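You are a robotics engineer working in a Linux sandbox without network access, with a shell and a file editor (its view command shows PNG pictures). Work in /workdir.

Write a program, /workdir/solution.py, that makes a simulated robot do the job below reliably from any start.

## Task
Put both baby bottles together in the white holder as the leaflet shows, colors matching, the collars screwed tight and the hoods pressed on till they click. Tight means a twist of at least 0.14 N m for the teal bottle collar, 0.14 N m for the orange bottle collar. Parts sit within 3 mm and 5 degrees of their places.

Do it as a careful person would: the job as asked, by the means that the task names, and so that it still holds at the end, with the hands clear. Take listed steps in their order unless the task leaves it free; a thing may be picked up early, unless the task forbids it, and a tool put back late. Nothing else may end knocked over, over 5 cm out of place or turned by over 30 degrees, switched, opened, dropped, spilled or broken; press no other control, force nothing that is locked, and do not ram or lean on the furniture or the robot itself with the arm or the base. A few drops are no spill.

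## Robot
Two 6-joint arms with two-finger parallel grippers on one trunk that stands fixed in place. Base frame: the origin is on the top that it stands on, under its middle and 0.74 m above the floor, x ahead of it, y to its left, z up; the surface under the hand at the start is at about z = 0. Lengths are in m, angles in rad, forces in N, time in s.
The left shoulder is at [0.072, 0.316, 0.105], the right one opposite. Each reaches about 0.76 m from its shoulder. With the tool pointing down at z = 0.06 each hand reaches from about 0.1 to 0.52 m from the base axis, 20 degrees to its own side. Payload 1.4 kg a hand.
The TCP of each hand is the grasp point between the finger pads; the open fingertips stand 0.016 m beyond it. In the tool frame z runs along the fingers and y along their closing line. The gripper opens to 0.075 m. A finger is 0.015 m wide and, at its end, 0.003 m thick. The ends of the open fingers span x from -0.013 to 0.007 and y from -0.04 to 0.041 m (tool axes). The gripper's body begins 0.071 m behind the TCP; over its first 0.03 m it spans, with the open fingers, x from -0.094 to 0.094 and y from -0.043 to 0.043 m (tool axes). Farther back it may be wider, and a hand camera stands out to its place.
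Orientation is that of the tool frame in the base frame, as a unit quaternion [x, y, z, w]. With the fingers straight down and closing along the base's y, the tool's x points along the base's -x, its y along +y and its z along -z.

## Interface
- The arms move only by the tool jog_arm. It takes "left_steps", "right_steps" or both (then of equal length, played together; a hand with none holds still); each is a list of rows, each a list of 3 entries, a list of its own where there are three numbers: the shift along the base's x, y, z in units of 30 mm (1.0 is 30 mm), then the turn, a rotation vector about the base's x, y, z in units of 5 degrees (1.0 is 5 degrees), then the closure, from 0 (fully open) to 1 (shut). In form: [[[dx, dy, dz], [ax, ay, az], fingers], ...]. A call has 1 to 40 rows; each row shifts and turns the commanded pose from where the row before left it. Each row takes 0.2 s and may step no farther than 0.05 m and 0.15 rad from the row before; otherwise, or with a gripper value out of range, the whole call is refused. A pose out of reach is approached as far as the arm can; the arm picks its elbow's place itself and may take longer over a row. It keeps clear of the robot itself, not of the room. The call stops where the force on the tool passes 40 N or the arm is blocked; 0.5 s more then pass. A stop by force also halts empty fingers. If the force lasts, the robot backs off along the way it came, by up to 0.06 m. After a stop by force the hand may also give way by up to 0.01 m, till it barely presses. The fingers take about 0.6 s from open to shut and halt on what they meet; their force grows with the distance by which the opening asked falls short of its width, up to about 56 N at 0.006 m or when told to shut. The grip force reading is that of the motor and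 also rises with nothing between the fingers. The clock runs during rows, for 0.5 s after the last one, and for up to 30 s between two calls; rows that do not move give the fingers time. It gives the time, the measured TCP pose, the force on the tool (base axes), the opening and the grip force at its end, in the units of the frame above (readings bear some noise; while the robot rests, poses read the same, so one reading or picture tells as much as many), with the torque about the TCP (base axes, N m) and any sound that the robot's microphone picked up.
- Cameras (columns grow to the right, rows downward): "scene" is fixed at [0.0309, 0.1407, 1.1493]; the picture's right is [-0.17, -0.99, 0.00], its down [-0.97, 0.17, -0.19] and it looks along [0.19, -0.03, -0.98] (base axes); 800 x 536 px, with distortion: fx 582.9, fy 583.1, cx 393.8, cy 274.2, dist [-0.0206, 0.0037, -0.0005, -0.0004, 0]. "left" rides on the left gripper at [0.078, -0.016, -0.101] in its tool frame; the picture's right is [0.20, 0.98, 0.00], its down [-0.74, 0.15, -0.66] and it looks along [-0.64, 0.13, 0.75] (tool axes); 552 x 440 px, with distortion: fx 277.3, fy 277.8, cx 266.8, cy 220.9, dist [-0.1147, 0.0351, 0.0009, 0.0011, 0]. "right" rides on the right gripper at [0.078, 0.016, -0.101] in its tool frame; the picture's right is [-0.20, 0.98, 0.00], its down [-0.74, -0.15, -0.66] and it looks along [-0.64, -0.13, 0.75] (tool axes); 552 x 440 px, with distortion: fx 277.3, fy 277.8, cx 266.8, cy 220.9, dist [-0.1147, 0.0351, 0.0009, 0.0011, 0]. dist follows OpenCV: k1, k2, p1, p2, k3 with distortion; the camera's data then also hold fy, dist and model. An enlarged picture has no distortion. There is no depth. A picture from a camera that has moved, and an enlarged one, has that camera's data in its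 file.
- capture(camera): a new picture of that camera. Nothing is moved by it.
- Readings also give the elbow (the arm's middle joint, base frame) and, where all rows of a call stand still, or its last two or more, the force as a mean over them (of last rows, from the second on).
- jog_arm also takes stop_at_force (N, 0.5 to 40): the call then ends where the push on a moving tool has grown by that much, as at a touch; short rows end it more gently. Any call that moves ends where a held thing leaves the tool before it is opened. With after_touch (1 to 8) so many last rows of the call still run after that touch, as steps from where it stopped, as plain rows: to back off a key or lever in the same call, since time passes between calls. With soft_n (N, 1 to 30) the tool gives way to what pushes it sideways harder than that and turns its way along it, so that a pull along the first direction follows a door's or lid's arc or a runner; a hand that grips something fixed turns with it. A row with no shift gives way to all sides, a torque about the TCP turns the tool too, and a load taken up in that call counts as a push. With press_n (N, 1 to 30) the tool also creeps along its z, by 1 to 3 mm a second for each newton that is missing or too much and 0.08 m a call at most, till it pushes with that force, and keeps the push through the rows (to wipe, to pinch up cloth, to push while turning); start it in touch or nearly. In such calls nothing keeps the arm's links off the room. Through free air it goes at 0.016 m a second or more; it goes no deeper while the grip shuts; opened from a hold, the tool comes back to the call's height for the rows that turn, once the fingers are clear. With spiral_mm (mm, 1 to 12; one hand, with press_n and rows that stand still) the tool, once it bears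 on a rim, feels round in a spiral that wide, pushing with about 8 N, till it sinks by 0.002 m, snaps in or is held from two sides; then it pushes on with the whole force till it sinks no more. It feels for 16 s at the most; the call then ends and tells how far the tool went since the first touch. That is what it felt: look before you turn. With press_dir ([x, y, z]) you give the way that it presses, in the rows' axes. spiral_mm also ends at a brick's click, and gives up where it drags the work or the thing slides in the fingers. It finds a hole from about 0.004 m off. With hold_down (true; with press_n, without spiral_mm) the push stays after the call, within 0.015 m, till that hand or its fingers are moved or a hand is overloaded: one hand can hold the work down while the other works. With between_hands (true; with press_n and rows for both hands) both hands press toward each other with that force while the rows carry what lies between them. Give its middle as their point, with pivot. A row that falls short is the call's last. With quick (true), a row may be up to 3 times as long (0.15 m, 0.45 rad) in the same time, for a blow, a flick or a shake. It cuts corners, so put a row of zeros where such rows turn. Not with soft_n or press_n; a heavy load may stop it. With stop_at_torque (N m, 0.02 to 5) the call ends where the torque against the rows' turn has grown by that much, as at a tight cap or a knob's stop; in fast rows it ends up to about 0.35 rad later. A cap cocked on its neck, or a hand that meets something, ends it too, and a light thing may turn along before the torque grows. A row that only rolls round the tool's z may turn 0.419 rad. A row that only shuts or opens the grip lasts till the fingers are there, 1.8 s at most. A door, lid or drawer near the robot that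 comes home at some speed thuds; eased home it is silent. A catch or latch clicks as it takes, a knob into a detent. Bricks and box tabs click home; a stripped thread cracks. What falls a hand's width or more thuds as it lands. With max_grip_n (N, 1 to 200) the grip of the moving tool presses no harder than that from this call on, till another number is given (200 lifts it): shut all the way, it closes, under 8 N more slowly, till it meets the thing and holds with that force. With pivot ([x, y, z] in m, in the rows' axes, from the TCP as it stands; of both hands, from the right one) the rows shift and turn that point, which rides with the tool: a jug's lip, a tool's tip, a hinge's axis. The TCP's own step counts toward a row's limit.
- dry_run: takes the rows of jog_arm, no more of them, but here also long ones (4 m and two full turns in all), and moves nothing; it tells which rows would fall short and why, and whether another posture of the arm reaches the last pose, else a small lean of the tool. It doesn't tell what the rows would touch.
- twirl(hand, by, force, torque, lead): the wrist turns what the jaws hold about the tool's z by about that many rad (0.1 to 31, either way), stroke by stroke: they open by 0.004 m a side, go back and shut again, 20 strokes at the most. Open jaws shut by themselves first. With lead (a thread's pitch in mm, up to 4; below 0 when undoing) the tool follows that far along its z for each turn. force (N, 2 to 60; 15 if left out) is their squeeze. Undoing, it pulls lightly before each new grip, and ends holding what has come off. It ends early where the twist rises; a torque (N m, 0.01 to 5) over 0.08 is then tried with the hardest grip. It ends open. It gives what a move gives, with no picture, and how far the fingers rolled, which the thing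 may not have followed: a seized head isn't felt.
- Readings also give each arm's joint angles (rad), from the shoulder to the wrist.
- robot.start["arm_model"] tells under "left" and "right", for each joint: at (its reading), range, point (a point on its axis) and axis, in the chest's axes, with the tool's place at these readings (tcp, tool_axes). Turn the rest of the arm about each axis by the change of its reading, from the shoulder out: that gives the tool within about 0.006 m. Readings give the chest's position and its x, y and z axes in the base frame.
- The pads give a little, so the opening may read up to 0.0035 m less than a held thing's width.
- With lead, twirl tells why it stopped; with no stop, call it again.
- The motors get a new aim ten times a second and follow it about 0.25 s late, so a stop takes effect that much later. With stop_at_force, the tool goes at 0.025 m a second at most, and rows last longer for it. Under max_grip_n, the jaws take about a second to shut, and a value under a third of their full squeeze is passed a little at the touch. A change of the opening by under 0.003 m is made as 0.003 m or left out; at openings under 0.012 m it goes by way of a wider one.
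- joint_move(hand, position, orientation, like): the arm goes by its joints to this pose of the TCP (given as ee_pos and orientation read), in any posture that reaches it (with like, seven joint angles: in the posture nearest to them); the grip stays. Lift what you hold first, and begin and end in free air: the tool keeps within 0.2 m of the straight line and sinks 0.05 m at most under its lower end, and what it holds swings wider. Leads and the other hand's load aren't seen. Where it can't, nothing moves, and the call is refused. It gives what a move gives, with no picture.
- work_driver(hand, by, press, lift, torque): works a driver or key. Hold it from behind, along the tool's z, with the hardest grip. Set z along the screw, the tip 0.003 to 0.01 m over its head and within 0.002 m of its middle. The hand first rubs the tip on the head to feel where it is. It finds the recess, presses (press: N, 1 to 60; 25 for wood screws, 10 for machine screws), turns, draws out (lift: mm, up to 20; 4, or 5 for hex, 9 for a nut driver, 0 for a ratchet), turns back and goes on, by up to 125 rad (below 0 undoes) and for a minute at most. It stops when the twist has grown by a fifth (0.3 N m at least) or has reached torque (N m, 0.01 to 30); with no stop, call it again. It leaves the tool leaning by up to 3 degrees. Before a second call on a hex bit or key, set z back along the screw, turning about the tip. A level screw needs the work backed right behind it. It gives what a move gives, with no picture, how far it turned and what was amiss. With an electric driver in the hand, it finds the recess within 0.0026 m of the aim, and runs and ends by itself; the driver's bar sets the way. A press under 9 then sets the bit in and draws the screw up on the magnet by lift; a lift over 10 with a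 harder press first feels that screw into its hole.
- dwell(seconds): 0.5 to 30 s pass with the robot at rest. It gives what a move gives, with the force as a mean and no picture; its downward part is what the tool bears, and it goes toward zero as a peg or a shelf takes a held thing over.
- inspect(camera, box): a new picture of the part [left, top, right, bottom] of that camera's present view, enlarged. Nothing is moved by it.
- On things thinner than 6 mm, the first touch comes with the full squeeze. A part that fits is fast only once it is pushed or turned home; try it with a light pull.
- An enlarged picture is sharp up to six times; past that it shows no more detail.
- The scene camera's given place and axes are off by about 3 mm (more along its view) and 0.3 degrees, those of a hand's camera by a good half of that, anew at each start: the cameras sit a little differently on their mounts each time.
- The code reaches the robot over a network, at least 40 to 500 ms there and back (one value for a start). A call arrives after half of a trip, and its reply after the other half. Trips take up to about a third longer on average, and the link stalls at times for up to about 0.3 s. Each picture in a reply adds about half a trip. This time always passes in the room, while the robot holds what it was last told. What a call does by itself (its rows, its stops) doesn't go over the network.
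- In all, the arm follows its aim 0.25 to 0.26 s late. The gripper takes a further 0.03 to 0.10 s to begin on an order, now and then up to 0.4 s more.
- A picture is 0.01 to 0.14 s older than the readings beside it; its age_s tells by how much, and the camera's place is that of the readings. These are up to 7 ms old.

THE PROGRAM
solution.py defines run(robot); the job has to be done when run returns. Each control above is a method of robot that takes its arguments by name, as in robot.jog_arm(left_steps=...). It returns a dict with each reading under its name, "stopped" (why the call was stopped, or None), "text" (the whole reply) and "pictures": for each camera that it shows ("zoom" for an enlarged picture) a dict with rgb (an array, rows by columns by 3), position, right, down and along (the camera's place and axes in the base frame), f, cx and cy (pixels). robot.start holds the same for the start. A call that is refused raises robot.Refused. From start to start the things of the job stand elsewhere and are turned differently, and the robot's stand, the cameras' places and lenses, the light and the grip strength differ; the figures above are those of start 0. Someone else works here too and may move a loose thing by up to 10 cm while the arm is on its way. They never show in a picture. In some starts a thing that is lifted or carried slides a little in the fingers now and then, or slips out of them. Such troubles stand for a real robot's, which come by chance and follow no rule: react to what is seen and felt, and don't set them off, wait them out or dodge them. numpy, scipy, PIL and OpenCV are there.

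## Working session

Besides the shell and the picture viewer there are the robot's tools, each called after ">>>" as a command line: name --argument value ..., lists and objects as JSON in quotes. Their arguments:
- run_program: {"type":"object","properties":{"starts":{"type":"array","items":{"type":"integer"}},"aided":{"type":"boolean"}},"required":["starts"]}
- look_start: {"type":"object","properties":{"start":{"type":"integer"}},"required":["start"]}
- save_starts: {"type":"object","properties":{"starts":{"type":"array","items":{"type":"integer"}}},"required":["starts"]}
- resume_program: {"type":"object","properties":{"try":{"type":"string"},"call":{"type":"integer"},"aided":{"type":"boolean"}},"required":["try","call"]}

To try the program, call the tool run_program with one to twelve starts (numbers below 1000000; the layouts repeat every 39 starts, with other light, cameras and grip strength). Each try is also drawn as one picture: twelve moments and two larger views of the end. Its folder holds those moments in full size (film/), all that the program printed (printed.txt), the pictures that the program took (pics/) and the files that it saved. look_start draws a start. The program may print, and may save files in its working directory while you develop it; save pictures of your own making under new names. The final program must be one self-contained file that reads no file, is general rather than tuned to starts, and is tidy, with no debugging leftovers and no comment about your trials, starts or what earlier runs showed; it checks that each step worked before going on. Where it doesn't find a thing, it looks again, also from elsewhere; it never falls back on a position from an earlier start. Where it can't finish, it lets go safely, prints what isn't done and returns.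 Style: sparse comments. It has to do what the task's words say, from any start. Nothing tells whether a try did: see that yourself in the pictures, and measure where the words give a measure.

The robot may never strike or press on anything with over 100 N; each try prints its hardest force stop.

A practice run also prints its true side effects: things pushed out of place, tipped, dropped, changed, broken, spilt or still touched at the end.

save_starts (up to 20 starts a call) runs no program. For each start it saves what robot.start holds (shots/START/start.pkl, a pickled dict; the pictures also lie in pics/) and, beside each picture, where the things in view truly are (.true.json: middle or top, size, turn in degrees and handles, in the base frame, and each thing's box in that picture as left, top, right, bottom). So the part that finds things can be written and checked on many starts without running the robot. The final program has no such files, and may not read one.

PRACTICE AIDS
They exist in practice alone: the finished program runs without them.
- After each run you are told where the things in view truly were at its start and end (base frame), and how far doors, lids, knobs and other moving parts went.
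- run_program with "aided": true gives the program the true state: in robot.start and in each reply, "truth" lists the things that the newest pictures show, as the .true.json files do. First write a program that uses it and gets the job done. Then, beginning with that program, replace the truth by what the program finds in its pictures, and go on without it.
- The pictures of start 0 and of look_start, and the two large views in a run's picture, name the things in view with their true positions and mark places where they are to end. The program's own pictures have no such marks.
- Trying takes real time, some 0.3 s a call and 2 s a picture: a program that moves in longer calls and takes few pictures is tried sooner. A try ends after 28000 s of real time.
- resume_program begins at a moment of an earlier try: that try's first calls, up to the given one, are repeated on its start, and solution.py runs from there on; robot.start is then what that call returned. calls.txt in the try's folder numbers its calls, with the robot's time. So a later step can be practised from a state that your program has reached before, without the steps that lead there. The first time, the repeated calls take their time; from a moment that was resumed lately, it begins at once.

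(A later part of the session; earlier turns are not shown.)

```bash
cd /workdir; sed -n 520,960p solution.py
```

```text
        return q - force * self.levers(q) / self.STIFF

    def freedom(self, q):
        P = self.kin.chain(q)[0]
        out = np.sum((P[..., 4, :2] - P[..., 0, :2]) * unit(P[..., 1, :2] - P[..., 0, :2]), -1)
        lo, hi = np.maximum(self.kin.LO, [-2.2, -9, 0.5, -9, 0.25, -9]), np.minimum(self.kin.HI, [2.2, 9, 9, 9, 2.89, 9])
        return np.minimum(np.minimum(q - lo, hi - q).min(-1), (out - 0.06) * 4)

    def hand_balls(self, opening):
        fingers = FINGER + [0, opening / 2, 0, 0]
        return np.vstack([fingers, fingers * [1, -1, 1, 1], PALM, STALK * [1, self.kin.s, 1, 1]])

    def balls(self, q, opening=None, load=None):
        """Centres (..., n, 3) and radii of balls that cover the links, the hand and a load (balls in tool axes)."""
        P, A, R, p = self.kin.chain(q + self.sag(q, self.error))
        sh, el, w4, w5 = (P[..., i, :] for i in range(1, 5))
        knee = el + 0.045 * np.cross(unit(w4 - el), A[..., 1, :])
        links = [(sh + (el - sh) * t, 0.045) for t in (0.25, 0.5, 0.75)] + [(el, 0.055), (knee, 0.05)]
        links += [(knee + (w4 - knee) * t, 0.04) for t in (0.2, 0.4, 0.6, 0.8)]
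        links += [(w4, 0.047), (w5 - 0.055 * self.kin.s * A[..., 4, :], 0.045)]
        hand = self.hand_balls(self.opening if opening is None else opening)
        if load is not None:
            hand = np.vstack([hand, load])
        C = np.concatenate([np.stack([c for c, _ in links], -2), p[..., None, :] + hand[:, :3] @ np.swapaxes(R, -1, -2)], -2)
        return carry(self.footing(self.error), C), np.r_[[r for _, r in links], hand[:, 3]]


LINKS = 11
SHY, APART = 0.012, 0.025  # The controller keeps the hand this far from the robot's body, and the arms from each other.


def clearance(arm, Q, blocks, other=None, opening=None, load=None, tips=1, floor=0.0):
    """Least distance, up to 0.05 m, of the arm at each of Q (n, 6) from the blocks, the table and both arms."""
    C, r = arm.balls(Q, opening, load)
    D = C[..., 2] - r - floor
    D[:, :3] = 0.05
    fingers = np.s_[:, LINKS:LINKS + 2 * len(FINGER)]
    D[fingers] = D[fingers] * tips + 0.004 * (tips - 1)
    D = np.minimum(D, 0.05)
    for b in blocks + FIXTURES:
        R = r + SHY * (b in FIXTURES) * (np.arange(len(r)) >= LINKS)
        near = np.linalg.norm(C - b.T[:3, 3], axis=-1) < b.reach + R + 0.05
        if np.allclose(b.T[:2, 3], arm.kin.base[:2]):
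            near[:, :4] = False
        if near.any():
            D[near] = np.minimum(D[near], b.distance(C[near]) - np.broadcast_to(R, near.shape)[near])
    D = D.min(1)
    free = np.r_[LINKS:LINKS + 2 * len(FINGER) + 12, LINKS + 2 * len(FINGER) + len(PALM):len(r)]
    own = np.linalg.norm(C[:, free, None] - C[:, None, :9], axis=-1) - r[free, None] - r[:9]
    D = np.minimum(D, own.min((1, 2)) + 0.004)
    if other is not None:
        O, s = other
        for c, radius in zip(O, s):
            near = np.linalg.norm(C[:, [3, 7, 9, LINKS]] - c, axis=-1).min(1) < 0.3
            if near.any():
                D[near] = np.minimum(D[near], (np.linalg.norm(C[near] - c, axis=-1) - r).min(1) - radius - APART)
    return D


LEVER = np.array([0.45, 0.45, 0.4, 0.27, 0.2, 0.13])


def between(a, b, step=0.02):
    n = int(np.linalg.norm((b - a) * LEVER) / step) + 1
    return a + (b - a) * np.linspace(0, 1, n + 1)[:, None]


def find_route(arm, start, goal, room, rng, margin=0.02):
    """Joint waypoints from start to goal that keep the margin, or less only close to the ends; None if there are none."""
    ends = np.array([start, goal])
    tight, cramped = room(ends) - 0.003, arm.freedom(ends) - 0.01

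    def ok(Q):
        away = np.linalg.norm((Q[:, None] - ends) * LEVER, axis=-1)
        need = np.minimum(margin, (tight + 0.25 * np.maximum(away - 0.02, 0)).min(1))
        return (room(Q) >= need) & (arm.freedom(Q) >= np.minimum(0.02, (cramped + 0.2 * away).min(1)))

    def clear(a, b):
        return ok(between(a, b)).all()

    def grow(tree, target):
        i = int(np.argmin(np.linalg.norm((np.array([q for q, _ in tree]) - target) * LEVER, axis=1)))
        Q = between(tree[i][0], target)
        good = ok(Q)
        n = len(Q) if good.all() else int(np.argmin(good))
        for k in sorted({*range(5, n, 5), n - 1} if n > 1 else ()):
            tree.append((Q[k], i))
            i = len(tree) - 1
        return n == len(Q), n > 1

    def trace(tree):
        i, out = len(tree) - 1, []
        while i is not None:
            out.append(tree[i][0])
            i = tree[i][1]
        return out

    if clear(start, goal):
        return [start, goal]
    trees = [[(start, None)], [(goal, None)]]
    for i in range(500):
        a, b = trees[i % 2], trees[1 - i % 2]
        target = start + (goal - start) * rng.uniform(0, 1) + rng.normal(0, 0.2 + i / 400, 6) - [0, 0.25, 0.25, 0, 0, 0]
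        if grow(a, np.clip(target, arm.kin.LO, arm.kin.HI))[1] and grow(b, a[-1][0])[0]:
            path = trace(trees[0])[::-1] + trace(trees[1])
            out, k = [start], 0
            while k < len(path) - 1:
                k = next((j for j in range(len(path) - 1, k + 1, -1) if clear(path[k], path[j])), k + 1)
                out.append(path[k])
            return out
    return None


def spread(*sigmas):
    """Covariance of a twist from three lengths in mm and three angles in degrees."""
    return np.diag((np.array(sigmas) * np.repeat([1e-3, np.pi / 180], 3)) ** 2)


def loose(T, mm=3.0, height=1.0, turn=3.0, lean=0.5, round=True):
    """Covariance of a thing at T that rests on something: unsure mainly along the table."""
    A = np.kron(np.eye(2), T[:3, :3].T)
    cov = A @ spread(mm, mm, height, lean, lean, turn) @ A.T
    if round:
        cov[5], cov[:, 5] = 0, 0
    return cov


def seen_from(T, cov):
    """A covariance in the frame in which T is given, in the frame of T."""
    A = adjoint(inv(T))
    return A @ cov @ A.T


class Calibration:
    """Kalman filter over the errors of both arms and all cameras, with the holder as the target."""
    SLOT = {'left': slice(0, 22), 'right': slice(22, 44), 'scene': slice(44, 50)}
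    NOISE = spread(0.35, 0.35, 0.35, 0.1, 0.1, 0.1)

    def __init__(self, arms, mounts):
        self.arms, self.mounts = arms, mounts
        hand = np.r_[Arm.SIGMA ** 2, np.diag(spread(1.7, 1.7, 2.5, 0.2, 0.2, 0.2))]
        self.x = np.r_[Arm.MEAN, np.zeros(6), Arm.MEAN, np.zeros(15)]
        self.P = np.diag(np.r_[hand, hand, np.diag(spread(3, 3, 6, 0.3, 0.3, 0.3)), np.zeros(3)])
        self.share()

    def share(self):
        for side, arm in self.arms.items():
            arm.error = self.x[self.SLOT[side]][:16]

    def camera(self, name, q, x=None):
        e = (self.x if x is None else x)[self.SLOT[name]]
        mount = self.mounts[name] @ twist(e[-6:])
        return mount if name == 'scene' else self.arms[name].true(q, e[:16]) @ mount

    def holder(self, x=None):
        x = self.x if x is None else x
        return pose(rot([0, 0, x[52]]), [x[50], x[51], 0])

    def loosen(self, mm, T=None):
        """The holder may have shifted by so much, from T if that is given."""
        self.P[50:, 50:] += np.diag(np.array([1e-3, 1e-3, 5e-3]) * mm) ** 2
        if T is not None:
            self.x[50:] = T[0, 3], T[1, 3], np.arctan2(T[1, 0], T[0, 0])

    def expect(self, name, q, x=None):
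        """The holder in the camera frame and how it changes with the state."""
        x = self.x if x is None else x
        view = lambda x: inv(self.camera(name, q, x)) @ self.holder(x)
        T, J = view(x), np.zeros((6, len(x)))
        for i in np.r_[self.SLOT[name], 50:53]:
            J[:, i] = untwist(inv(T) @ view(x + 1e-5 * np.eye(len(x))[i])) / 1e-5
        return T, J

    def prior(self, name, q):
        T, J = self.expect(name, q)
        return T, J @ self.P @ J.T + seen_from(T, self.NOISE)

    def doubt(self, name, q):
        """Covariance of the camera's pose, in its own frame."""
        T, J = self.expect(name, q)
        return seen_from(inv(T), J[:, :50] @ self.P[:50, :50] @ J[:, :50].T) + self.NOISE

    def update(self, name, q, T, info):
        """Take in a sighting of the holder, unless it contradicts the others."""
        noise = 2 * np.linalg.inv(info + np.eye(6)) + seen_from(T, self.NOISE)
        x = self.x
        for _ in range(3):
            guess, J = self.expect(name, q, x)
            miss = untwist(inv(guess) @ T) + J @ (x - self.x)
            S = J @ self.P @ J.T + noise
            gain = self.P @ J.T @ np.linalg.inv(S)
            x = self.x + gain @ miss
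        self.surprise = miss @ np.linalg.solve(S, miss)
        if self.surprise > 45:
            return False
        self.x, self.P = x, self.P - gain @ S @ gain.T
        self.share()
        return True


def bottle_shape(h, tint):
    profile = [(24.8, 0), (27.8, 3), (27.8, h - 41.3), (28.1, h - 41.2), (28.1, h - 25.4), (27.8, h - 25.3), (21.3, h - 15.5), (21.3, h)]
    return Lathe(profile, [WHITE] * 4 + [tint] + [WHITE] * 4, [(28.1, h - 41.2, tint, 1), (28.1, h - 25.4, tint, -1)])


def vent_shape(h):
    return Lathe([(3, 0), (5, 2), (5, h - 41), (17.4, h - 20), (17.4, h - 11), (21, h - 11), (21, h - 8), (10, h - 8), (10, h)], BLUE)


def teat_shape():
    return Lathe([(21, 0), (21, 3), (17.2, 3), (15.3, 15), (6.2, 25.4), (6.1, 34.2), (3.8, 38)], CREAM, [], [(21, 3), (17.2, 3)])


def collar_shape(tint):
    profile = [(27.4, 0), (27.4, 11), (24.85, 11), (24.85, 17), (23.4, 20)]
    return Lathe(profile, tint, [(17, 20, tint, 0)], [(22.8, 0), (27.4, 11), (24.85, 11), (23.4, 20), (17, 20)])


def hood_shape(tint):
    return Lathe([(28, 0), (28, 18.3), (17.2, 44), (13.4, 48)], tint)


class Squashed:
    """A shape squeezed along its y."""

    def __init__(self, shape, ratio):
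        self.shape, self.scale = shape, np.array([1, ratio, 1])

    def edges(self, eye):
        return self.shape.edges(eye / self.scale) * np.r_[self.scale, self.scale, 1 / self.scale, 1]


# A way to grip a part: at what height (below zero: from the top), how far out on the fingers, the width there,
# how good it is for moving the part aside, the force, how much the part gives, and the closing line's skew and shift from the axis.
Hold = namedtuple('Hold', 'level tip width merit squeeze give skew aside', defaults=(0.55, 20, 0.0, 0.0, 0.0))
HOLDS = {'bottle': [Hold(-0.033, 0.002, 0.056, 0.75), Hold(0.025, 0.002, 0.056)],
         'vent': [Hold(-0.0095, 0.004, 0.042, 0.75), Hold(-0.05, 0.009, 0.01), Hold(0.022, 0.012, 0.01)]
         + [Hold(-0.02, 0.005, 0.04, 0.45, skew=skew, aside=0.01 * skew) for skew in (0.55, -0.55, 0.8, -0.8)],
         'teat': [Hold(0.015, 0.008, 0.033, 0.75, 6, 0.005), Hold(0.034, 0.01, 0.012, 0.55, 11, 0.002)],
         'collar': [Hold(0.012, 0.008, 0.056, 0.75)] + [Hold(0.016, 0.01, 0.012, aside=aside) for aside in (0.02, -0.02)],
         'hood': [Hold(0.014, 0.008, 0.056, 0.75, 10, 0.002)]}


class Part:
    """A part with its pose and that pose's covariance: in the base frame, or in the frame of the tool that holds it."""

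    def __init__(self, name, kind, shape):
        self.name, self.kind, self.shape = name, kind, shape
        self.tint, self.holds = shape.tint[0], HOLDS[kind]
        self.vague = {'teat': (0.002, 2.0), 'hood': (0.003, 2.0), 'collar': (0.0012, 1.0)}.get(kind, (0.002, 1.0))
        self.T = self.cov = self.hand = self.last = None
        self.seated, self.members, self.refuted, self.daring = False, [self], [], 0.0
        self.use(self.holds[0])

    def use(self, hold):
        self.hold, self.level, self.width, self.span = hold, hold.level % self.shape.height, hold.width, min(hold.width + 0.02, 0.075)

    def looks(self):
        if self.hand and self.hold.give:
            return Squashed(self.shape, min((self.hand.opening + 0.0008) / self.width, 1))
        return self.shape

    def spread(self, *sigmas):
        """Covariance of shifts, and of turns about the place of the grip."""
        return seen_from(standing(-self.level * UP), spread(*sigmas, 0))

    def grasp(self, heading, tilt):
        """Tool poses in the part's frame."""
        R = rot([self.hold.skew, 0, 0]) @ tool_axes(0.0, tilt)
        return placed(0, 0, heading) @ pose(R, [0, self.hold.aside, self.level] - self.hold.tip * R[:, 2])

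    def attitudes(self):
        """The ways in which the part can lie on the table, the usual one first."""
        slant = np.degrees(np.arctan2(self.shape.height - 0.013, 0.016))
        tilts = {'bottle': (0, 90), 'vent': (slant,), 'teat': (0, 115), 'collar': (0, 180, 90), 'hood': (0, 180, 113)}[self.kind]
        return [self.on_table(R) for R in rot(np.radians(tilts)[:, None] * [0, 1, 0])]

    def rests(self):
        """The attitudes from which the part can be picked up for use."""
        return [T[:3, :3] for T in self.attitudes() if T[2, 2] > -0.9 and (self.kind != 'collar' or T[2, 2] > 0.9)]

    def on_table(self, R):
        return pose(R, -R @ (self.level * UP) * [1, 1, 0] - (self.outline() @ R[2]).min() * UP)

    def rest(self, T):
        self.T, self.hand = pose(frame_along(T[:3, 2]), T[:3, 3]), None

    def lose(self, T):
        self.last, self.T, self.hand = carry(T, self.level * UP), None, None

    def refute(self):
        self.refuted.append((carry(self.T, self.level * UP), self.T[:3, 2]))
        self.lose(self.T)

    def headroom(self, T):
        """How far the fingers must rise from their grip to pass over the part at T."""
        return carry(T, self.outline())[:, 2].max() - carry(T, self.level * UP)[2] + 0.03

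    def outline(self):
        return np.vstack([circle_edge(r, z, 0, n=14)[:, :3] for r, z in self.shape.P[1:-1]])

    def blocks(self):
        P, out = self.shape.P, []
        cuts = {'vent': (0, self.shape.height - 0.04), 'teat': (0, 0.004, 0.024), 'hood': (0, 0.032)}.get(self.kind, (0,))
        for lo, hi in zip(cuts, cuts[1:] + (self.shape.height,)):
            r = np.interp(np.linspace(lo + 1e-4, hi - 1e-4, 50), P[1:-1, 1], P[1:-1, 0]).max()
            out.append(Block(self.T @ standing([0, 0, (lo + hi) / 2]), [r, r, (hi - lo) / 2], True))
        return out

    def balls(self):
        """Balls in the part's frame that roughly fill it."""
        P, out = self.shape.P, []
        for z in np.arange(0.006, self.shape.height, 0.012):
            r = np.interp(np.linspace(z - 0.006, z + 0.006, 9), P[1:-1, 1], P[1:-1, 0]).max()
            turns = np.arange(8) * np.pi / 4 if r > 0.01 else [0]
            out += [[max(r - 0.007, 0) * np.cos(a), max(r - 0.007, 0) * np.sin(a), z, 0.007] for a in turns]
        return np.array(out)


class Stack:
    """A hole of the holder, the parts that belong there, and the heights of those that are in place."""
    FLOOR, PITCH, TRAVEL = 0.006, 0.003, 0.006
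    hand = None

    def __init__(self, colour, tint, size, x, height):
        self.colour, self.x, self.level = colour, x, height / 1000
        self.parts = [Part(f'{size} bottle', 'bottle', bottle_shape(height, tint)), Part(f'{size} vent', 'vent', vent_shape(height + 1)),
                      Part('teat', 'teat', teat_shape()), Part(f'{colour} collar', 'collar', collar_shape(tint)),
                      Part(f'{colour} hood', 'hood', hood_shape(tint))]
        self.members, self.fast, self.T, self.cov = {}, set(), None, None
        self.turned, self.running = 0.0, None

    def height(self, part):
        """Where the part comes to rest before it is screwed or pressed."""
        return {'bottle': 0, 'vent': 0.01, 'teat': self.level + 0.003, 'collar': self.level - 0.005, 'hood': self.level + 0.001}[part.kind]

    def above(self, z):
        return standing(carry(self.T, self.level * UP) + (z - self.level) * UP)

    def rest(self, T):
        self.T = T
        for part, z in self.members.items():
            part.T = T @ standing(z * UP)

    def add(self, part):
        if not self.members:
            self.T = part.T
        part.seated, self.members[part] = True, self.height(part)
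        self.steady()

    def top(self):
        return list(self.members)[-1]

    def take_off(self):
        part = self.top()
        part.seated = False
        del self.members[part]
        part.lose(part.T)

    def steady(self):
        """Take the stack to stand upright under its rim, as it does when left alone."""
        self.rest(standing([*self.above(0)[:2, 3], self.FLOOR]))
        self.cov = loose(self.T, 1.5, 0.5, 0, 0.4)

    def looks(self):
        return self

    def outline(self):
        P = np.vstack([part.outline() + z * UP for part, z in self.members.items()])
        return P[P[:, 2] > self.level - 0.05]

    def edges(self, eye):
        out = []
        for part, z in self.members.items():
            E = part.shape.edges(eye - z * UP) + np.r_[z * UP, np.zeros(7)]
            for other, h in self.members.items():
                if other is not part:
                    E = E[~other.shape.hides(eye - h * UP, E[:, :3] - h * UP, 0.985, 0.0005)]
            out.append(E)
        return np.vstack(out)


def ramp(x, lo, hi):
    return np.clip((x - lo) / (hi - lo), 0, 1)


def placed(x, y, heading):
    return pose(rot(np.multiply.outer(heading, UP)), np.stack(np.broadcast_arrays(x, y, 0.0), -1))


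def flat(T):
    return placed(*T[:2, 3], np.arctan2(T[1, 0], T[0, 0]))


class Sheet:
    """A flat shape given by its corners."""

    def __init__(self, corners, tint):
        self.corners = C = np.array(corners, float)
        sides = zip(C, np.roll(C, -1, 0))
        self.E = np.vstack([line_edge(a, b, unit((a + b) / 2 - C.mean(0)), tint, int(np.linalg.norm(b - a) / 0.006)) for a, b in sides])

    def edges(self, eye):
        return self.E

    def fill(self, view, image, T):
        """The mean of the image over the sheet at each pose T, less what lies round its border."""
        (u, v), (a, b, _, d) = np.mgrid[-1:11, -1:9].reshape(2, -1, 1), self.corners
        P = (a + (b - a) * (u + 0.5) / 10 + (d - a) * (v + 0.5) / 8) @ np.swapaxes(T[:, :3, :3], 1, 2) + T[:, None, :3, 3]
        return sample(image, view.project(P)) @ np.where((u % 11 < 10) & (v % 9 < 8), 1, -0.7).ravel() / 80


LEAFLET = Sheet([[0, -0.21, 0.006], [0, 0.21, 0.006], [0.15, 0.21, 0.267], [0.15, -0.21, 0.267]], WHITE)
STAND = Sheet([[-0.135, -0.034, 0.006], [0.135, -0.034, 0.006], [0.135, 0.034, 0.006], [-0.135, 0.034, 0.006]], GREEN)


def papery(view):
    """How much each pixel looks like printed paper: light, finely patterned and less brown than the table."""
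    light, cold = view.logs(1)[..., 1], view.logs(2)[..., 2] - view.logs(2)[..., 0]
    table = view.project(np.mgrid[0.1:0.5:0.02, -0.3:0.3:0.02, 0:1].reshape(3, -1).T)
    brown = np.median(sample(cold, table[view.inside(table)][None]))
    grain = cv2.GaussianBlur(np.abs(light - cv2.GaussianBlur(light, (0, 0), 3)), (0, 0), 5)
    return ramp(cold - brown, 0.1, 0.35) * ramp(light, 3.6, 4.1) * (0.3 + 0.7 * ramp(grain, 0.012, 0.035))


class Chart(View):
    """Pictures from one place, joined as if taken straight down, a pixel to a millimetre of the table."""
    FAR, LEFT, SIZE = 0.95, 0.95, (1900, 1000)
    EITHER, HUE = np.float32([0, 0, 0.1, 0, 0, 0.3, 1]), 0.0

    def __init__(self, camera, eye):
        super().__init__(dict(rgb=np.zeros((*self.SIZE[::-1], 3), np.uint8), f=eye[2] * 1000, position=eye,
                              cx=(self.LEFT - eye[1]) * 1000, cy=(self.FAR - eye[0]) * 1000,
                              right=[0, -1, 0], down=[-1, 0, 0], along=[0, 0, -1]))
        self.camera, self.known = camera, np.zeros((self.h, self.w), bool)

    def add(self, view, balls):
        """Fill in what the view shows past the balls."""
        K = lambda v: np.array([[v.f, 0, v.c[0]], [0, v.f, v.c[1]], [0, 0, 1]])
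        H = K(self) @ self.T[:3, :3].T @ view.T[:3, :3] @ np.linalg.inv(K(view))
        ahead = np.add.outer(*(np.arange(n) * g for n, g in zip(self.SIZE[::-1], np.linalg.inv(H)[2, 1::-1]))) > -np.linalg.inv(H)[2, 2]
```

```bash
cd /workdir && sed -n 960,1380p solution.py
```

```text
        ahead = np.add.outer(*(np.arange(n) * g for n, g in zip(self.SIZE[::-1], np.linalg.inv(H)[2, 1::-1]))) > -np.linalg.inv(H)[2, 2]
        new = (cv2.warpPerspective(view.past(balls), H, self.SIZE, flags=cv2.INTER_NEAREST) > 0) & ahead & ~self.known
        self.rgb[new] = cv2.warpPerspective(view.rgb, H, self.SIZE, flags=cv2.INTER_CUBIC)[new]
        self.known |= new

    def colour(self):
        """Maps of how much each pixel looks like each tint, judged against the table around it."""
        self.sure = cv2.erode(self.known.astype(np.uint8), np.ones((7, 7), np.uint8)).astype(np.float32)
        C = cv2.transform(self.logs(1), np.array([[1, -1, 0], [0, -1, 1], [0, 1, 0]]))
        grain = cv2.GaussianBlur(np.abs(C[..., 2] - cv2.GaussianBlur(C[..., 2], (0, 0), 4)), (0, 0), 3)
        small, sure, middle = C[::4, ::4], self.sure[::4, ::4] > 0, np.s_[108:212, 112:362]
        table = wood = np.median(small[middle][sure[middle]], 0)
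        vivid = float(np.clip(-wood[1] / 0.58, 0.85, 2.5))
        for sigma, within in ((15, [0.1, 0.25, 0.6]), (12, [0.05, 0.1, 0.5])):
            bare = (sure & (np.abs(small - table) < np.multiply(within, vivid)).all(2)).astype(np.float32)
            blur = lambda image: cv2.GaussianBlur(image, (0, 0), sigma)
            table = (blur(small * bare[..., None]) + 1e-3 * wood) / (blur(bare) + 1e-3)[..., None]
        C -= cv2.resize(table.astype(np.float32), self.SIZE)
        C /= np.float32([vivid ** 0.5, vivid, 1])
        red, blue, light = np.moveaxis(C, 2, 0)
        pale, cold, lit = blue - 2 * red - 0.2 * light, ramp(-red, 0.27, 0.37), ramp(light, -1.0, -0.7)
        mild = (1 - cold) * ramp(-red, -0.3, -0.15) * lit
        self.maps = {TEAL: ramp(-red - blue, -0.05, 0.2) * ramp(-red, 0.3, 0.5),
                     ORANGE: ramp(red, 0.06, 0.18) * ramp(1.5 * np.minimum(red, 0.3) - blue, 0.35, 0.5),
                     BLUE: ramp(blue + red, 0.0, 0.12) * ramp(blue, 0.3, 0.5) * ramp(-red, 0.22, 0.34),
                     GREEN: cold * ramp(red, -0.8, -0.6) * ramp(-blue, -0.62, -0.5) * ramp(blue, 0.08, 0.25) * lit,
                     WHITE: ramp(pale, 0.2, 0.45) * mild, CREAM: ramp(pale, 0.08, 0.22) * mild}
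        for image in self.maps.values():
            image *= self.sure
        self.odd = (np.hypot(red, blue) > 0.4).astype(np.float32) * lit * self.sure
        self.busy = ramp(grain, 0.025, 0.05) * ramp(-np.hypot(red, blue), -0.5, -0.35) * self.sure
        top = np.argwhere(cv2.morphologyEx(bare, cv2.MORPH_OPEN, np.ones((9, 9))))
        self.table = np.zeros_like(self.sure, np.uint8)
        if len(top):
            cv2.fillPoly(self.table, [cv2.convexHull(4 * top[:, ::-1].astype(np.int32))], 1)
        for image in (self.odd, self.busy, self.maps[ORANGE]):
            image *= self.table
        self.near = cv2.dilate(self.table, np.ones((121, 121)))

    def shed(self):
        """Free the colour maps."""
        self.blurs, self.maps, self.odd, self.busy = {}, {}, None, None

    def on_table(self, p):
        return -0.1 < p[0] < 0.8 and sample(self.near, self.project([[[*p[:2], 0]]]))[0, 0] > 0.5

    def bare(self, P):
        """Whether the points (m, n, 3) lie over the table, 0.05 m or more from its edge."""
        return sample(cv2.erode(self.table, np.ones((101, 101))), self.project(P * [1, 1, 0])) > 0.5

    def clutter(self, width):
        """Outlines of the patches that are not table and are that many mm wide at least."""
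        odd = cv2.morphologyEx(self.odd, cv2.MORPH_CLOSE, np.ones((width // 6, width // 6))) > 0.5
        odd = cv2.morphologyEx(odd.astype(np.uint8), cv2.MORPH_OPEN, np.ones((width, width)))
        return cv2.findContours(odd, cv2.RETR_EXTERNAL, cv2.CHAIN_APPROX_SIMPLE)[0]

    def plain(self, points):
        """Whether the chart shows an even ground at all the points."""
        uv = self.project(points)[None]
        return sample(self.sure, uv).min() > 0.5 and np.ptp(sample(self.logs(1), uv)[..., 1]) < 0.2

    def tube_ends(self, T):
        """Whether a blue tube along the z of T ends at its origin; None if that is hidden."""
        uv = self.project(carry(T, np.outer([0.04, 0.012, -0.014, -0.028], UP)))[None]
        stem, tip, *beyond = sample(cv2.dilate(self.maps[BLUE], np.ones((5, 5))), uv)[0]
        if sample(self.sure, uv)[0, 1:3].min() > 0.5:
            return bool(tip >= 0.4 * stem and min(beyond) < 0.3)

    def hidden(self, P):
        return sample(self.sure, self.project(P)[None])[0] < 0.5

    def outline(self, shape, T):
        T = inv(self.T) @ T
        E = shape.edges(inv(T)[:3, 3])
        E = E[E[:, 9] != SHADE]
        uv, n, C = image_edges(self, E, T)
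        weight = np.linalg.norm(self.pixel(C + 0.001 * E[:, 3:6] @ T[:3, :3].T) - uv, axis=1)
        return uv, n, E[:, 9].astype(int), weight, self.T[2, 3] - C[:, 2].mean()

    def hull(self, points):
        return cv2.convexHull(np.clip(self.project(points), -5000, 5000).astype(np.int32))

    def cover(self, hull, grow):
        for image in (self.sure, self.odd, self.busy, *self.maps.values()):
            cv2.fillPoly(image, [hull], 0)
            cv2.polylines(image, [hull], True, 0, 2 * grow)

    def seeds(self, tint, size):
        """Pixels amid patches of the tint that are about that many mm wide."""
        image = np.maximum(self.maps[tint], 0.6 * self.busy) if tint == CREAM else self.maps[tint]
        small = cv2.resize(image, None, fx=0.25, fy=0.25, interpolation=cv2.INTER_AREA)
        small = cv2.GaussianBlur(small, (0, 0), size / 12) - cv2.GaussianBlur(small, (0, 0), size / 5)
        peaks = (small == cv2.dilate(small, np.ones((int(size / 8) * 2 + 1,) * 2))) & (small > 0.05)
        uv = np.argwhere(peaks)[:, ::-1] * 4 + 1.5
        return uv[np.argsort(-small[peaks])]

    def slide(self, shape, T, reach, step):
        """How well its tints fill the shape's outline at best, and where, when it is slid over the table from T."""
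        uv, n, tints, weight, height = self.outline(shape, T)
        shifts = np.stack(np.meshgrid(*[np.arange(-reach, reach + 1, step)] * 2), -1).reshape(-1, 1, 2)
        score = np.zeros(len(shifts))
        for tint in np.unique(tints):
            pick = np.flatnonzero(tints == tint)[::2]
            inner, outer = (sample(self.maps[tint], uv[pick] + shifts + n[pick] * d * step) for d in (-1.0, 0.8))
            edge = self.edginess(uv[pick] + shifts, n[pick], tint, 2.0) * sample(self.sure, uv[pick] + shifts)
            score += (inner * (1 - outer) + edge) @ weight[pick] / weight.sum()
        best = np.argmax(score)
        return score[best], shifted(T, np.r_[-shifts[best, 0, ::-1], 0] * (self.T[2, 3] - height) / self.f)

    def support(self, shape, T):
        """Share of the visible outline that the picture bears out, that outline's length and its share of the whole."""
        uv, n, tints, weight, _ = self.outline(shape, T)
        seen = weight * sample(self.sure, uv[None])[0]
        edge = np.clip(responses(self, uv, n, tints, 1.3, 2).max(1), 0, None) ** 2
        inner = uv - np.multiply.outer([3, 6], n)
        fill = np.choose(tints, [sample(self.maps[tint], inner).max(0) for tint in range(SHADE)])
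        return seen @ ((0.5 + 0.5 * fill) * edge / (edge + 0.07 ** 2)) / (seen.sum() + 1e-9), seen.sum(), seen.sum() / weight.sum()

    def match(self, shape, tint, rest, size, reach, step, turns, rng, most=8):
        """Sightings (share borne out, length and share of the outline seen, pose) of a shape that rests on the table in the given way."""
        round = isinstance(shape, Lathe)
        middle = carry(rest, shape.edges(9 * UP)[:, :3]).mean(0)
        spots = [p for p in self.at_height(self.seeds(tint, size), middle[2]) if self.on_table(p)]
        found, out = [], []
        for spot in spots[:most]:
            starts = placed(*spot[:2], turns[:1] if round and abs(rest[2, 2]) > 0.99 else turns) @ shifted(rest, -middle * [1, 1, 0])
            found.append(max((self.slide(shape, T, reach, step) for T in starts), key=lambda s: s[0]))
        for score, T in sorted(found, key=lambda s: -s[0])[:4]:
            if score > 0.15:
                T = self.slide(shape, T, reach // 2, step)[1]
                cov = loose(T, step, 1.0, np.degrees(turns[1] - turns[0]) / 2, 0.3, round)
                T = self.T @ Fit(self, shape, inv(self.T) @ T, cov, self.hidden, rng).T
                share, length, seen = self.support(shape, T)
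                if seen > 0.4:
                    out.append((share, length, seen, T))
        return sorted(out, key=lambda s: -s[1] * (s[0] - 0.3))


class Trouble(Exception):
    """A step did not work out."""


def blend(A, B, t):
    t = np.asarray(t, float)[:, None]
    return pose(rot(t * rotvec(B[:3, :3] @ A[:3, :3].T)) @ A[:3, :3], A[:3, 3] + t * (B[:3, 3] - A[:3, 3]))


def steps(poses):
    return np.diff(poses[:, :3, 3], axis=0), rotvec(poses[1:, :3, :3] @ np.swapaxes(poses[:-1, :3, :3], 1, 2))


def shaded(eye, balls, P):
    """Which of the points the balls hide from the eye."""
    C, d = balls[:, :3] - eye, P - eye
    t = np.clip(d @ C.T / np.sum(d * d, 1)[:, None], 0, 1)
    return (np.linalg.norm(t[..., None] * d[:, None] - C, axis=-1) < balls[:, 3]).any(1)


class Rig:
    """The robot with what is known of the room: moves in true coordinates, and looks."""

    def __init__(self, robot):
        self.robot, self.now, self.rng = robot, robot.start, np.random.default_rng(0)
        self.arms = {side: Arm(side) for side in ('left', 'right')}
        self.lens = {name: View(robot.start['pictures'][name]) for name in ('left', 'right', 'scene')}
        mounts = {side: inv(self.reading(arm)) @ self.lens[side].T for side, arm in self.arms.items()}
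        self.cal = Calibration(self.arms, dict(mounts, scene=self.lens['scene'].T))
        self.stacks = [Stack('orange', ORANGE, 'short', Holder.HOLE, 90), Stack('teal', TEAL, 'tall', -Holder.HOLE, 140)]
        self.parts = [part for stack in self.stacks for part in stack.parts]
        self.others, self.heard, self.holder_found, self.moving = [], '', False, True
        self.whites = {name: [] for name in self.lens}

    def call(self, control, **arguments):
        reply = getattr(self.robot, control)(**arguments)
        self.now, self.heard = {**self.now, **reply}, self.heard + str(reply.get('heard', ''))
        for side, arm in self.arms.items():
            arm.opening = self.now[side + '_opening']
        return reply

    def reading(self, arm):
        return pose(Rot.from_quat(self.now[arm.side + '_orientation']).as_matrix(), self.now[arm.side + '_ee_pos'])

    def joints(self, arm, T=None):
        T = self.reading(arm) if T is None else T
        return arm.kin.ik(T[:3, :3], T[:3, 3])[0]

    def tool(self, arm):
        return arm.true(self.joints(arm))

    def partner(self, arm):
        return self.arms['left' if arm.side == 'right' else 'right']

    def where(self, part):
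        return part.T if part.hand is None else self.tool(part.hand) @ part.T

    def held(self, arm):
        return next((part for part in self.parts if part.hand is arm), None)

    def missing(self):
        return [part for part in self.parts if part.T is None]

    def loose_parts(self):
        return [part for part in self.parts if part.T is not None and part.hand is None and not part.seated]

    def arm_for(self, spot):
        return self.arms['left' if spot[1] > 0 else 'right']

    def holder_block(self):
        return Block(lifted(self.cal.holder(), 0.016), [0.102, 0.05, 0.016])

    def blocks(self, skip=()):
        out = self.others + [self.holder_block()] * self.holder_found
        return out + [b for p in self.parts if p.T is not None and p.hand is None and p not in skip for b in p.blocks()]

    def load(self, arm):
        if part := self.held(arm):
            return np.c_[carry(part.T, part.balls()[:, :3]), part.balls()[:, 3]]

    def room(self, arm, floor=0.0):
        """Clearance of the arm's postures; parts that have not been found may stand anywhere."""
        other, floor = self.partner(arm), max([floor] + [part.shape.height for part in self.missing()])
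        blocks, load, balls = self.blocks(), self.load(arm), other.balls(self.joints(other), load=self.load(other))
        return lambda Q: clearance(arm, Q, blocks, balls, None, load, floor=floor)

    def jog(self, arm, shifts, turns, **options):
        rows = [[(s / 0.03).tolist(), (np.degrees(t) / 5).tolist(), arm.closure] for s, t in zip(shifts, turns)]
        for i in range(0, len(rows), 40):
            self.moving = True
            if stopped := self.call('jog_arm', **{arm.side + '_steps': rows[i:i + 40]}, **options)['stopped']:
                if 'left the tool' in stopped and self.held(arm):
                    self.dropped(self.held(arm))
                return stopped

    def dropped(self, part):
        part.lose(self.where(part))
        raise Trouble(f'the {part.name} slipped out')

    def follow(self, arm, Q, speed=1.0, **options):
        """Run through finely spaced joint readings, easing in and out; gives the reason of a stop."""
        shifts, turns = steps(arm.kin.fk(Q))
        size = np.maximum(np.linalg.norm(shifts, axis=1) / 0.04, np.linalg.norm(turns, axis=1) / 0.12) / speed
        along = np.r_[0, np.cumsum(size + 1e-9)]
        n = int(along[-1]) + 1 + 2 * (along[-1] > 1)
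        pace = np.r_[0, np.cumsum(np.minimum(np.minimum(np.arange(n), np.arange(n)[::-1]) + 1, 3))]
        Q = np.stack([np.interp(pace / pace[-1] * along[-1], along, q) for q in Q.T], 1)
        shifts, turns = steps(arm.kin.fk(Q))
        if max(np.linalg.norm(shifts, axis=1).max() / 0.049, np.linalg.norm(turns, axis=1).max() / 0.148) > 1:
            return self.follow(arm, Q, speed * 0.85, **options)
        return self.jog(arm, shifts, turns, **options)

    def glide(self, arm, poses, speed=0.4, **options):
        """Take the tool from where it is through true poses."""
        Q, margin = arm.solve(poses)
        if margin.min() < -0.15 or np.abs(np.diff(Q, axis=0)).max(initial=0) > 0.6:
            raise Trouble('the way is out of reach')
        return self.follow(arm, np.vstack([self.joints(arm), Q[1:]]), speed, **options)

    def line(self, arm, T, speed=0.4, **options):
        return self.glide(arm, blend(self.tool(arm), T, np.linspace(0, 1, 16)), speed, **options)

    def settle(self, arm, T, within=0.0006):
        for _ in range(3):
            far, turned = gap(self.tool(arm), T)
            if far < within and turned < 0.01:
                return
            self.line(arm, T)

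    def lower(self, arm, T):
        """Go down to T by short moves; false, with the push taken back, where something holds the tool up."""
        start = self.tool(arm)
        aims = blend(start, T, np.linspace(0, 1, int(gap(start, T)[0] / 0.008) + 2))
        lag = 0.0
        for aim in aims[1:]:
            self.line(arm, lifted(aim, lag), 0.2)
            lag = self.tool(arm)[2, 3] - aim[2, 3]
            if lag > 0.005:
                self.line(arm, lifted(self.tool(arm), lag))
                return False
        return True

    def withdraw(self, arm, need):
        """Go straight up if the hand or its load has less room than that."""
        Q, free = arm.solve(lifted(self.tool(arm), np.arange(0, 0.17, 0.01)))
        Q = Q[:max(np.argmin(np.r_[free, -1] > -0.05), 1)]
        clear = self.room(arm)(Q)
        if clear[0] < min(need, clear.max()):
            self.follow(arm, Q[:np.argmax(np.minimum(clear, need + 0.006)) + 1], 0.4)

    def travel(self, arm, goal, margin=0.025, speed=1.0, floor=0.0):
        need = -0.003
        for _ in range(3):
            if np.abs(self.joints(arm) - goal).max() < 0.01:
                return
            self.withdraw(arm, need)
            path = find_route(arm, self.joints(arm), goal, self.room(arm, floor), self.rng, margin)
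            if path is None:
                need, margin = 0.015, 0.7 * margin
                continue
            Q = np.vstack([between(a, b, 0.01) for a, b in zip(path, path[1:])])
            if stopped := self.follow(arm, Q, speed):
                raise Trouble(f'stopped on the way ({stopped})')
            if np.linalg.norm((self.joints(arm) - goal) * LEVER) < 0.015:
                return
        raise Trouble('the arm does not get there')

    def fingers(self, arm, opening, force=200):
        arm.closure = float(np.clip(1 - opening / 0.075, 0, 1))
        self.jog(arm, np.zeros((1, 3)), np.zeros((1, 3)), max_grip_n=force)
        for _ in range(5 if force < 12 else 0):
            before = arm.opening
            self.call('dwell', seconds=0.7)
            if before - arm.opening < 0.0004:
                break

    def frame(self, camera, points, margin):
        """The part of the camera's picture that shows the points."""
        arm, lens = self.arms.get(camera), self.lens[camera]
        C = carry(inv(self.cal.camera(camera, arm and self.joints(arm))), points)
        C = C[C[:, 2] > 0.03]
        if len(C):
            uv, pad = lens.distort(lens.pixel(C)), margin * lens.f / C[:, 2:]
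            lo, hi = np.maximum((uv - pad).min(0), 0), np.minimum((uv + pad).max(0), [lens.w, lens.h])
            return [*map(int, lo), *map(int, hi)] if (hi - lo).min() > 20 else None

    def picture(self, camera, box=None):
        """A picture, or its enlarged part, with the camera's calibrated pose."""
        if self.moving:
            self.call('dwell', seconds=0.6)
            self.moving = False
        arm = self.arms.get(camera)
        if box:
            view = View(self.call('inspect', camera=camera, box=box)['pictures']['zoom'])
        else:
            view = View(self.call('capture', camera=camera)['pictures'][camera])
        view.name, view.q = camera, arm and self.joints(arm, view.T @ inv(self.cal.mounts[camera]))
        view.T = self.cal.camera(camera, view.q)
        view.white = np.median(self.whites[camera]) if self.whites[camera] else None
        return view

    def body(self, camera, q=None, pad=0.0):
        """Balls that cover what the camera may see of the robot."""
        balls = [TRUNK]
        for side, arm in self.arms.items():
            cover = np.c_[arm.balls(q if side == camera and q is not None else self.joints(arm))]
            balls.append(cover[:-len(STALK)] + [0, 0, 0, pad / 5] if side == camera else cover + [0, 0, 0, pad])
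        return np.vstack(balls)

    def hidden(self, camera, eye, target=None, q=None):
        """A test for points that the robot or other things hide from the eye."""
        balls = self.body(camera, q)
        solids = [(p.shape, inv(self.where(p))) for p in self.parts if p.T is not None and not (target and p in target.members)]
        if self.holder_found and target is not None:
            solids.append((Holder(), inv(self.cal.holder())))

        def test(P):
            out = shaded(eye, balls, P)
            for shape, back in solids:
                out |= shape.hides(carry(back, eye), carry(back, P), 0.985, 0.0005)
            return out
        return test

    def fit(self, view, shape, T, cov, target=None):
        return Fit(view, shape, T, cov, self.hidden(view.name, view.T[:3, 3], target), self.rng)

    def see_holder(self, view, strict):
        """Refine the calibration; false if the holder is not there, None if too little of its place is in view."""
        fit = self.fit(view, Holder(), *self.cal.prior(view.name, view.q))
        least, shown = (0.8, 0.45) if strict else (0.6 + max(0.3 - fit.seen, 0), 0.1)
        good = fit.quality > least and fit.seen > shown and self.cal.update(view.name, view.q, fit.T, fit.info)
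        view.T = self.cal.camera(view.name, view.q)
        if good and strict:
            self.whites[view.name].append(view.redness(carry(self.cal.holder(), np.linspace([0, -0.035, Holder.TOP], [0, 0.035, Holder.TOP], 9))))
        return bool(good) if good or fit.seen > 0.3 else None

    def see(self, view, body, wide, least=0.45):
        """Refine the pose of a part or stack, which may have moved within the wide covariance; tells as see_holder does."""
        if body.hand is None:
            frame, doubt, (depth, lean) = np.eye(4), 2 * self.cal.doubt(view.name, view.q), (0.001, 0.7)
        else:
            frame, doubt, (depth, lean) = body.hand.true(view.q), spread(0.5, 0.5, 0.5, 0.15, 0.15, 0.15), body.vague
        T = inv(view.T) @ frame @ body.T
        near, wide = body.cov + seen_from(T, doubt), body.cov + wide + seen_from(T, doubt)
        fit = self.fit(view, body.looks(), T, near, body)
        if fit.quality < 0.9:
            other = self.fit(view, body.looks(), T, wide, body)
            if other.quality > max(fit.quality + 0.05, 0.35 + 0.015 * other.surprise) and other.seen > 0.7 * fit.seen:
                fit = other
        if fit.quality < least or fit.seen < 0.2:
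            return False if fit.seen > 0.3 else None
        ray, noise = unit(inv(T)[:3, 3] - body.level * UP), spread(0.4, 0.4, 0.4, lean, lean, lean)
        noise[:3, :3] += np.outer(ray, ray) * depth ** 2
        stayed, moved = (fit.tempered(prior, seen_from(standing(-body.level * UP), noise)) for prior in (near, wide))
        _, T, body.cov = moved if moved[0] > stayed[0] + 1.5 else stayed
        body.T = T = inv(frame) @ view.T @ T
        if body.hand is None:
            body.rest(T)
            body.cov = seen_from(inv(T) @ body.T, body.cov)
        return True

    def close_up(self, camera, bodies, margin=0.012):
        return self.picture(camera, self.frame(camera, np.vstack([carry(self.where(b), b.outline()) for b in bodies]), margin))

    def look_at_holder(self, camera, margin=0.012, strict=False):
        return self.see_holder(self.picture(camera, self.frame(camera, self.holder_corners(), margin)), strict)

    def holder_corners(self):
        return carry(self.cal.holder(), [[x, y, Holder.TOP] for x in (-0.1, 0.1) for y in (-0.05, 0.05)])

    def glances(self, arm, middle, near, far):
        """Random postures from which the hand's camera looks down on a point: how far off its centre, joints, camera's place."""
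        Q = self.rng.uniform([-1.8, -1.2, 0.6, -0.3, 0.5, -1.95], [1.8, 1.5, 2.6, 1.45, 2.64, 1.95], (20000, 6))
        Q[:, 0] += arm.kin.s * np.arctan2(*(middle - arm.kin.base)[1::-1])
        tools = arm.true(Q)
        eyes = tools @ self.cal.mounts[arm.side]
        rays = middle - eyes[:, :3, 3]
        (u, v, w), length = np.einsum('nij,ni->jn', eyes[:, :3, :3], unit(rays)), np.linalg.norm(rays, axis=1)
        good = (abs(u) < 0.65 * w) & (abs(v + 0.1 * w) < 0.45 * w) & (length > near) & (length < far) & (rays[:, 2] < -0.5 * length)
        return np.c_[np.hypot(u, 1.5 * (v + 0.27)), Q, eyes[:, :3, 3]][good & (arm.freedom(Q) > 0.08) & (tools[:, 2, 2] < -0.2)]

    def viewpoints(self, arm, points, near, far, target=None, floor=0.0):
        """Free postures from which the hand's camera sees the points, and the camera's places."""
```

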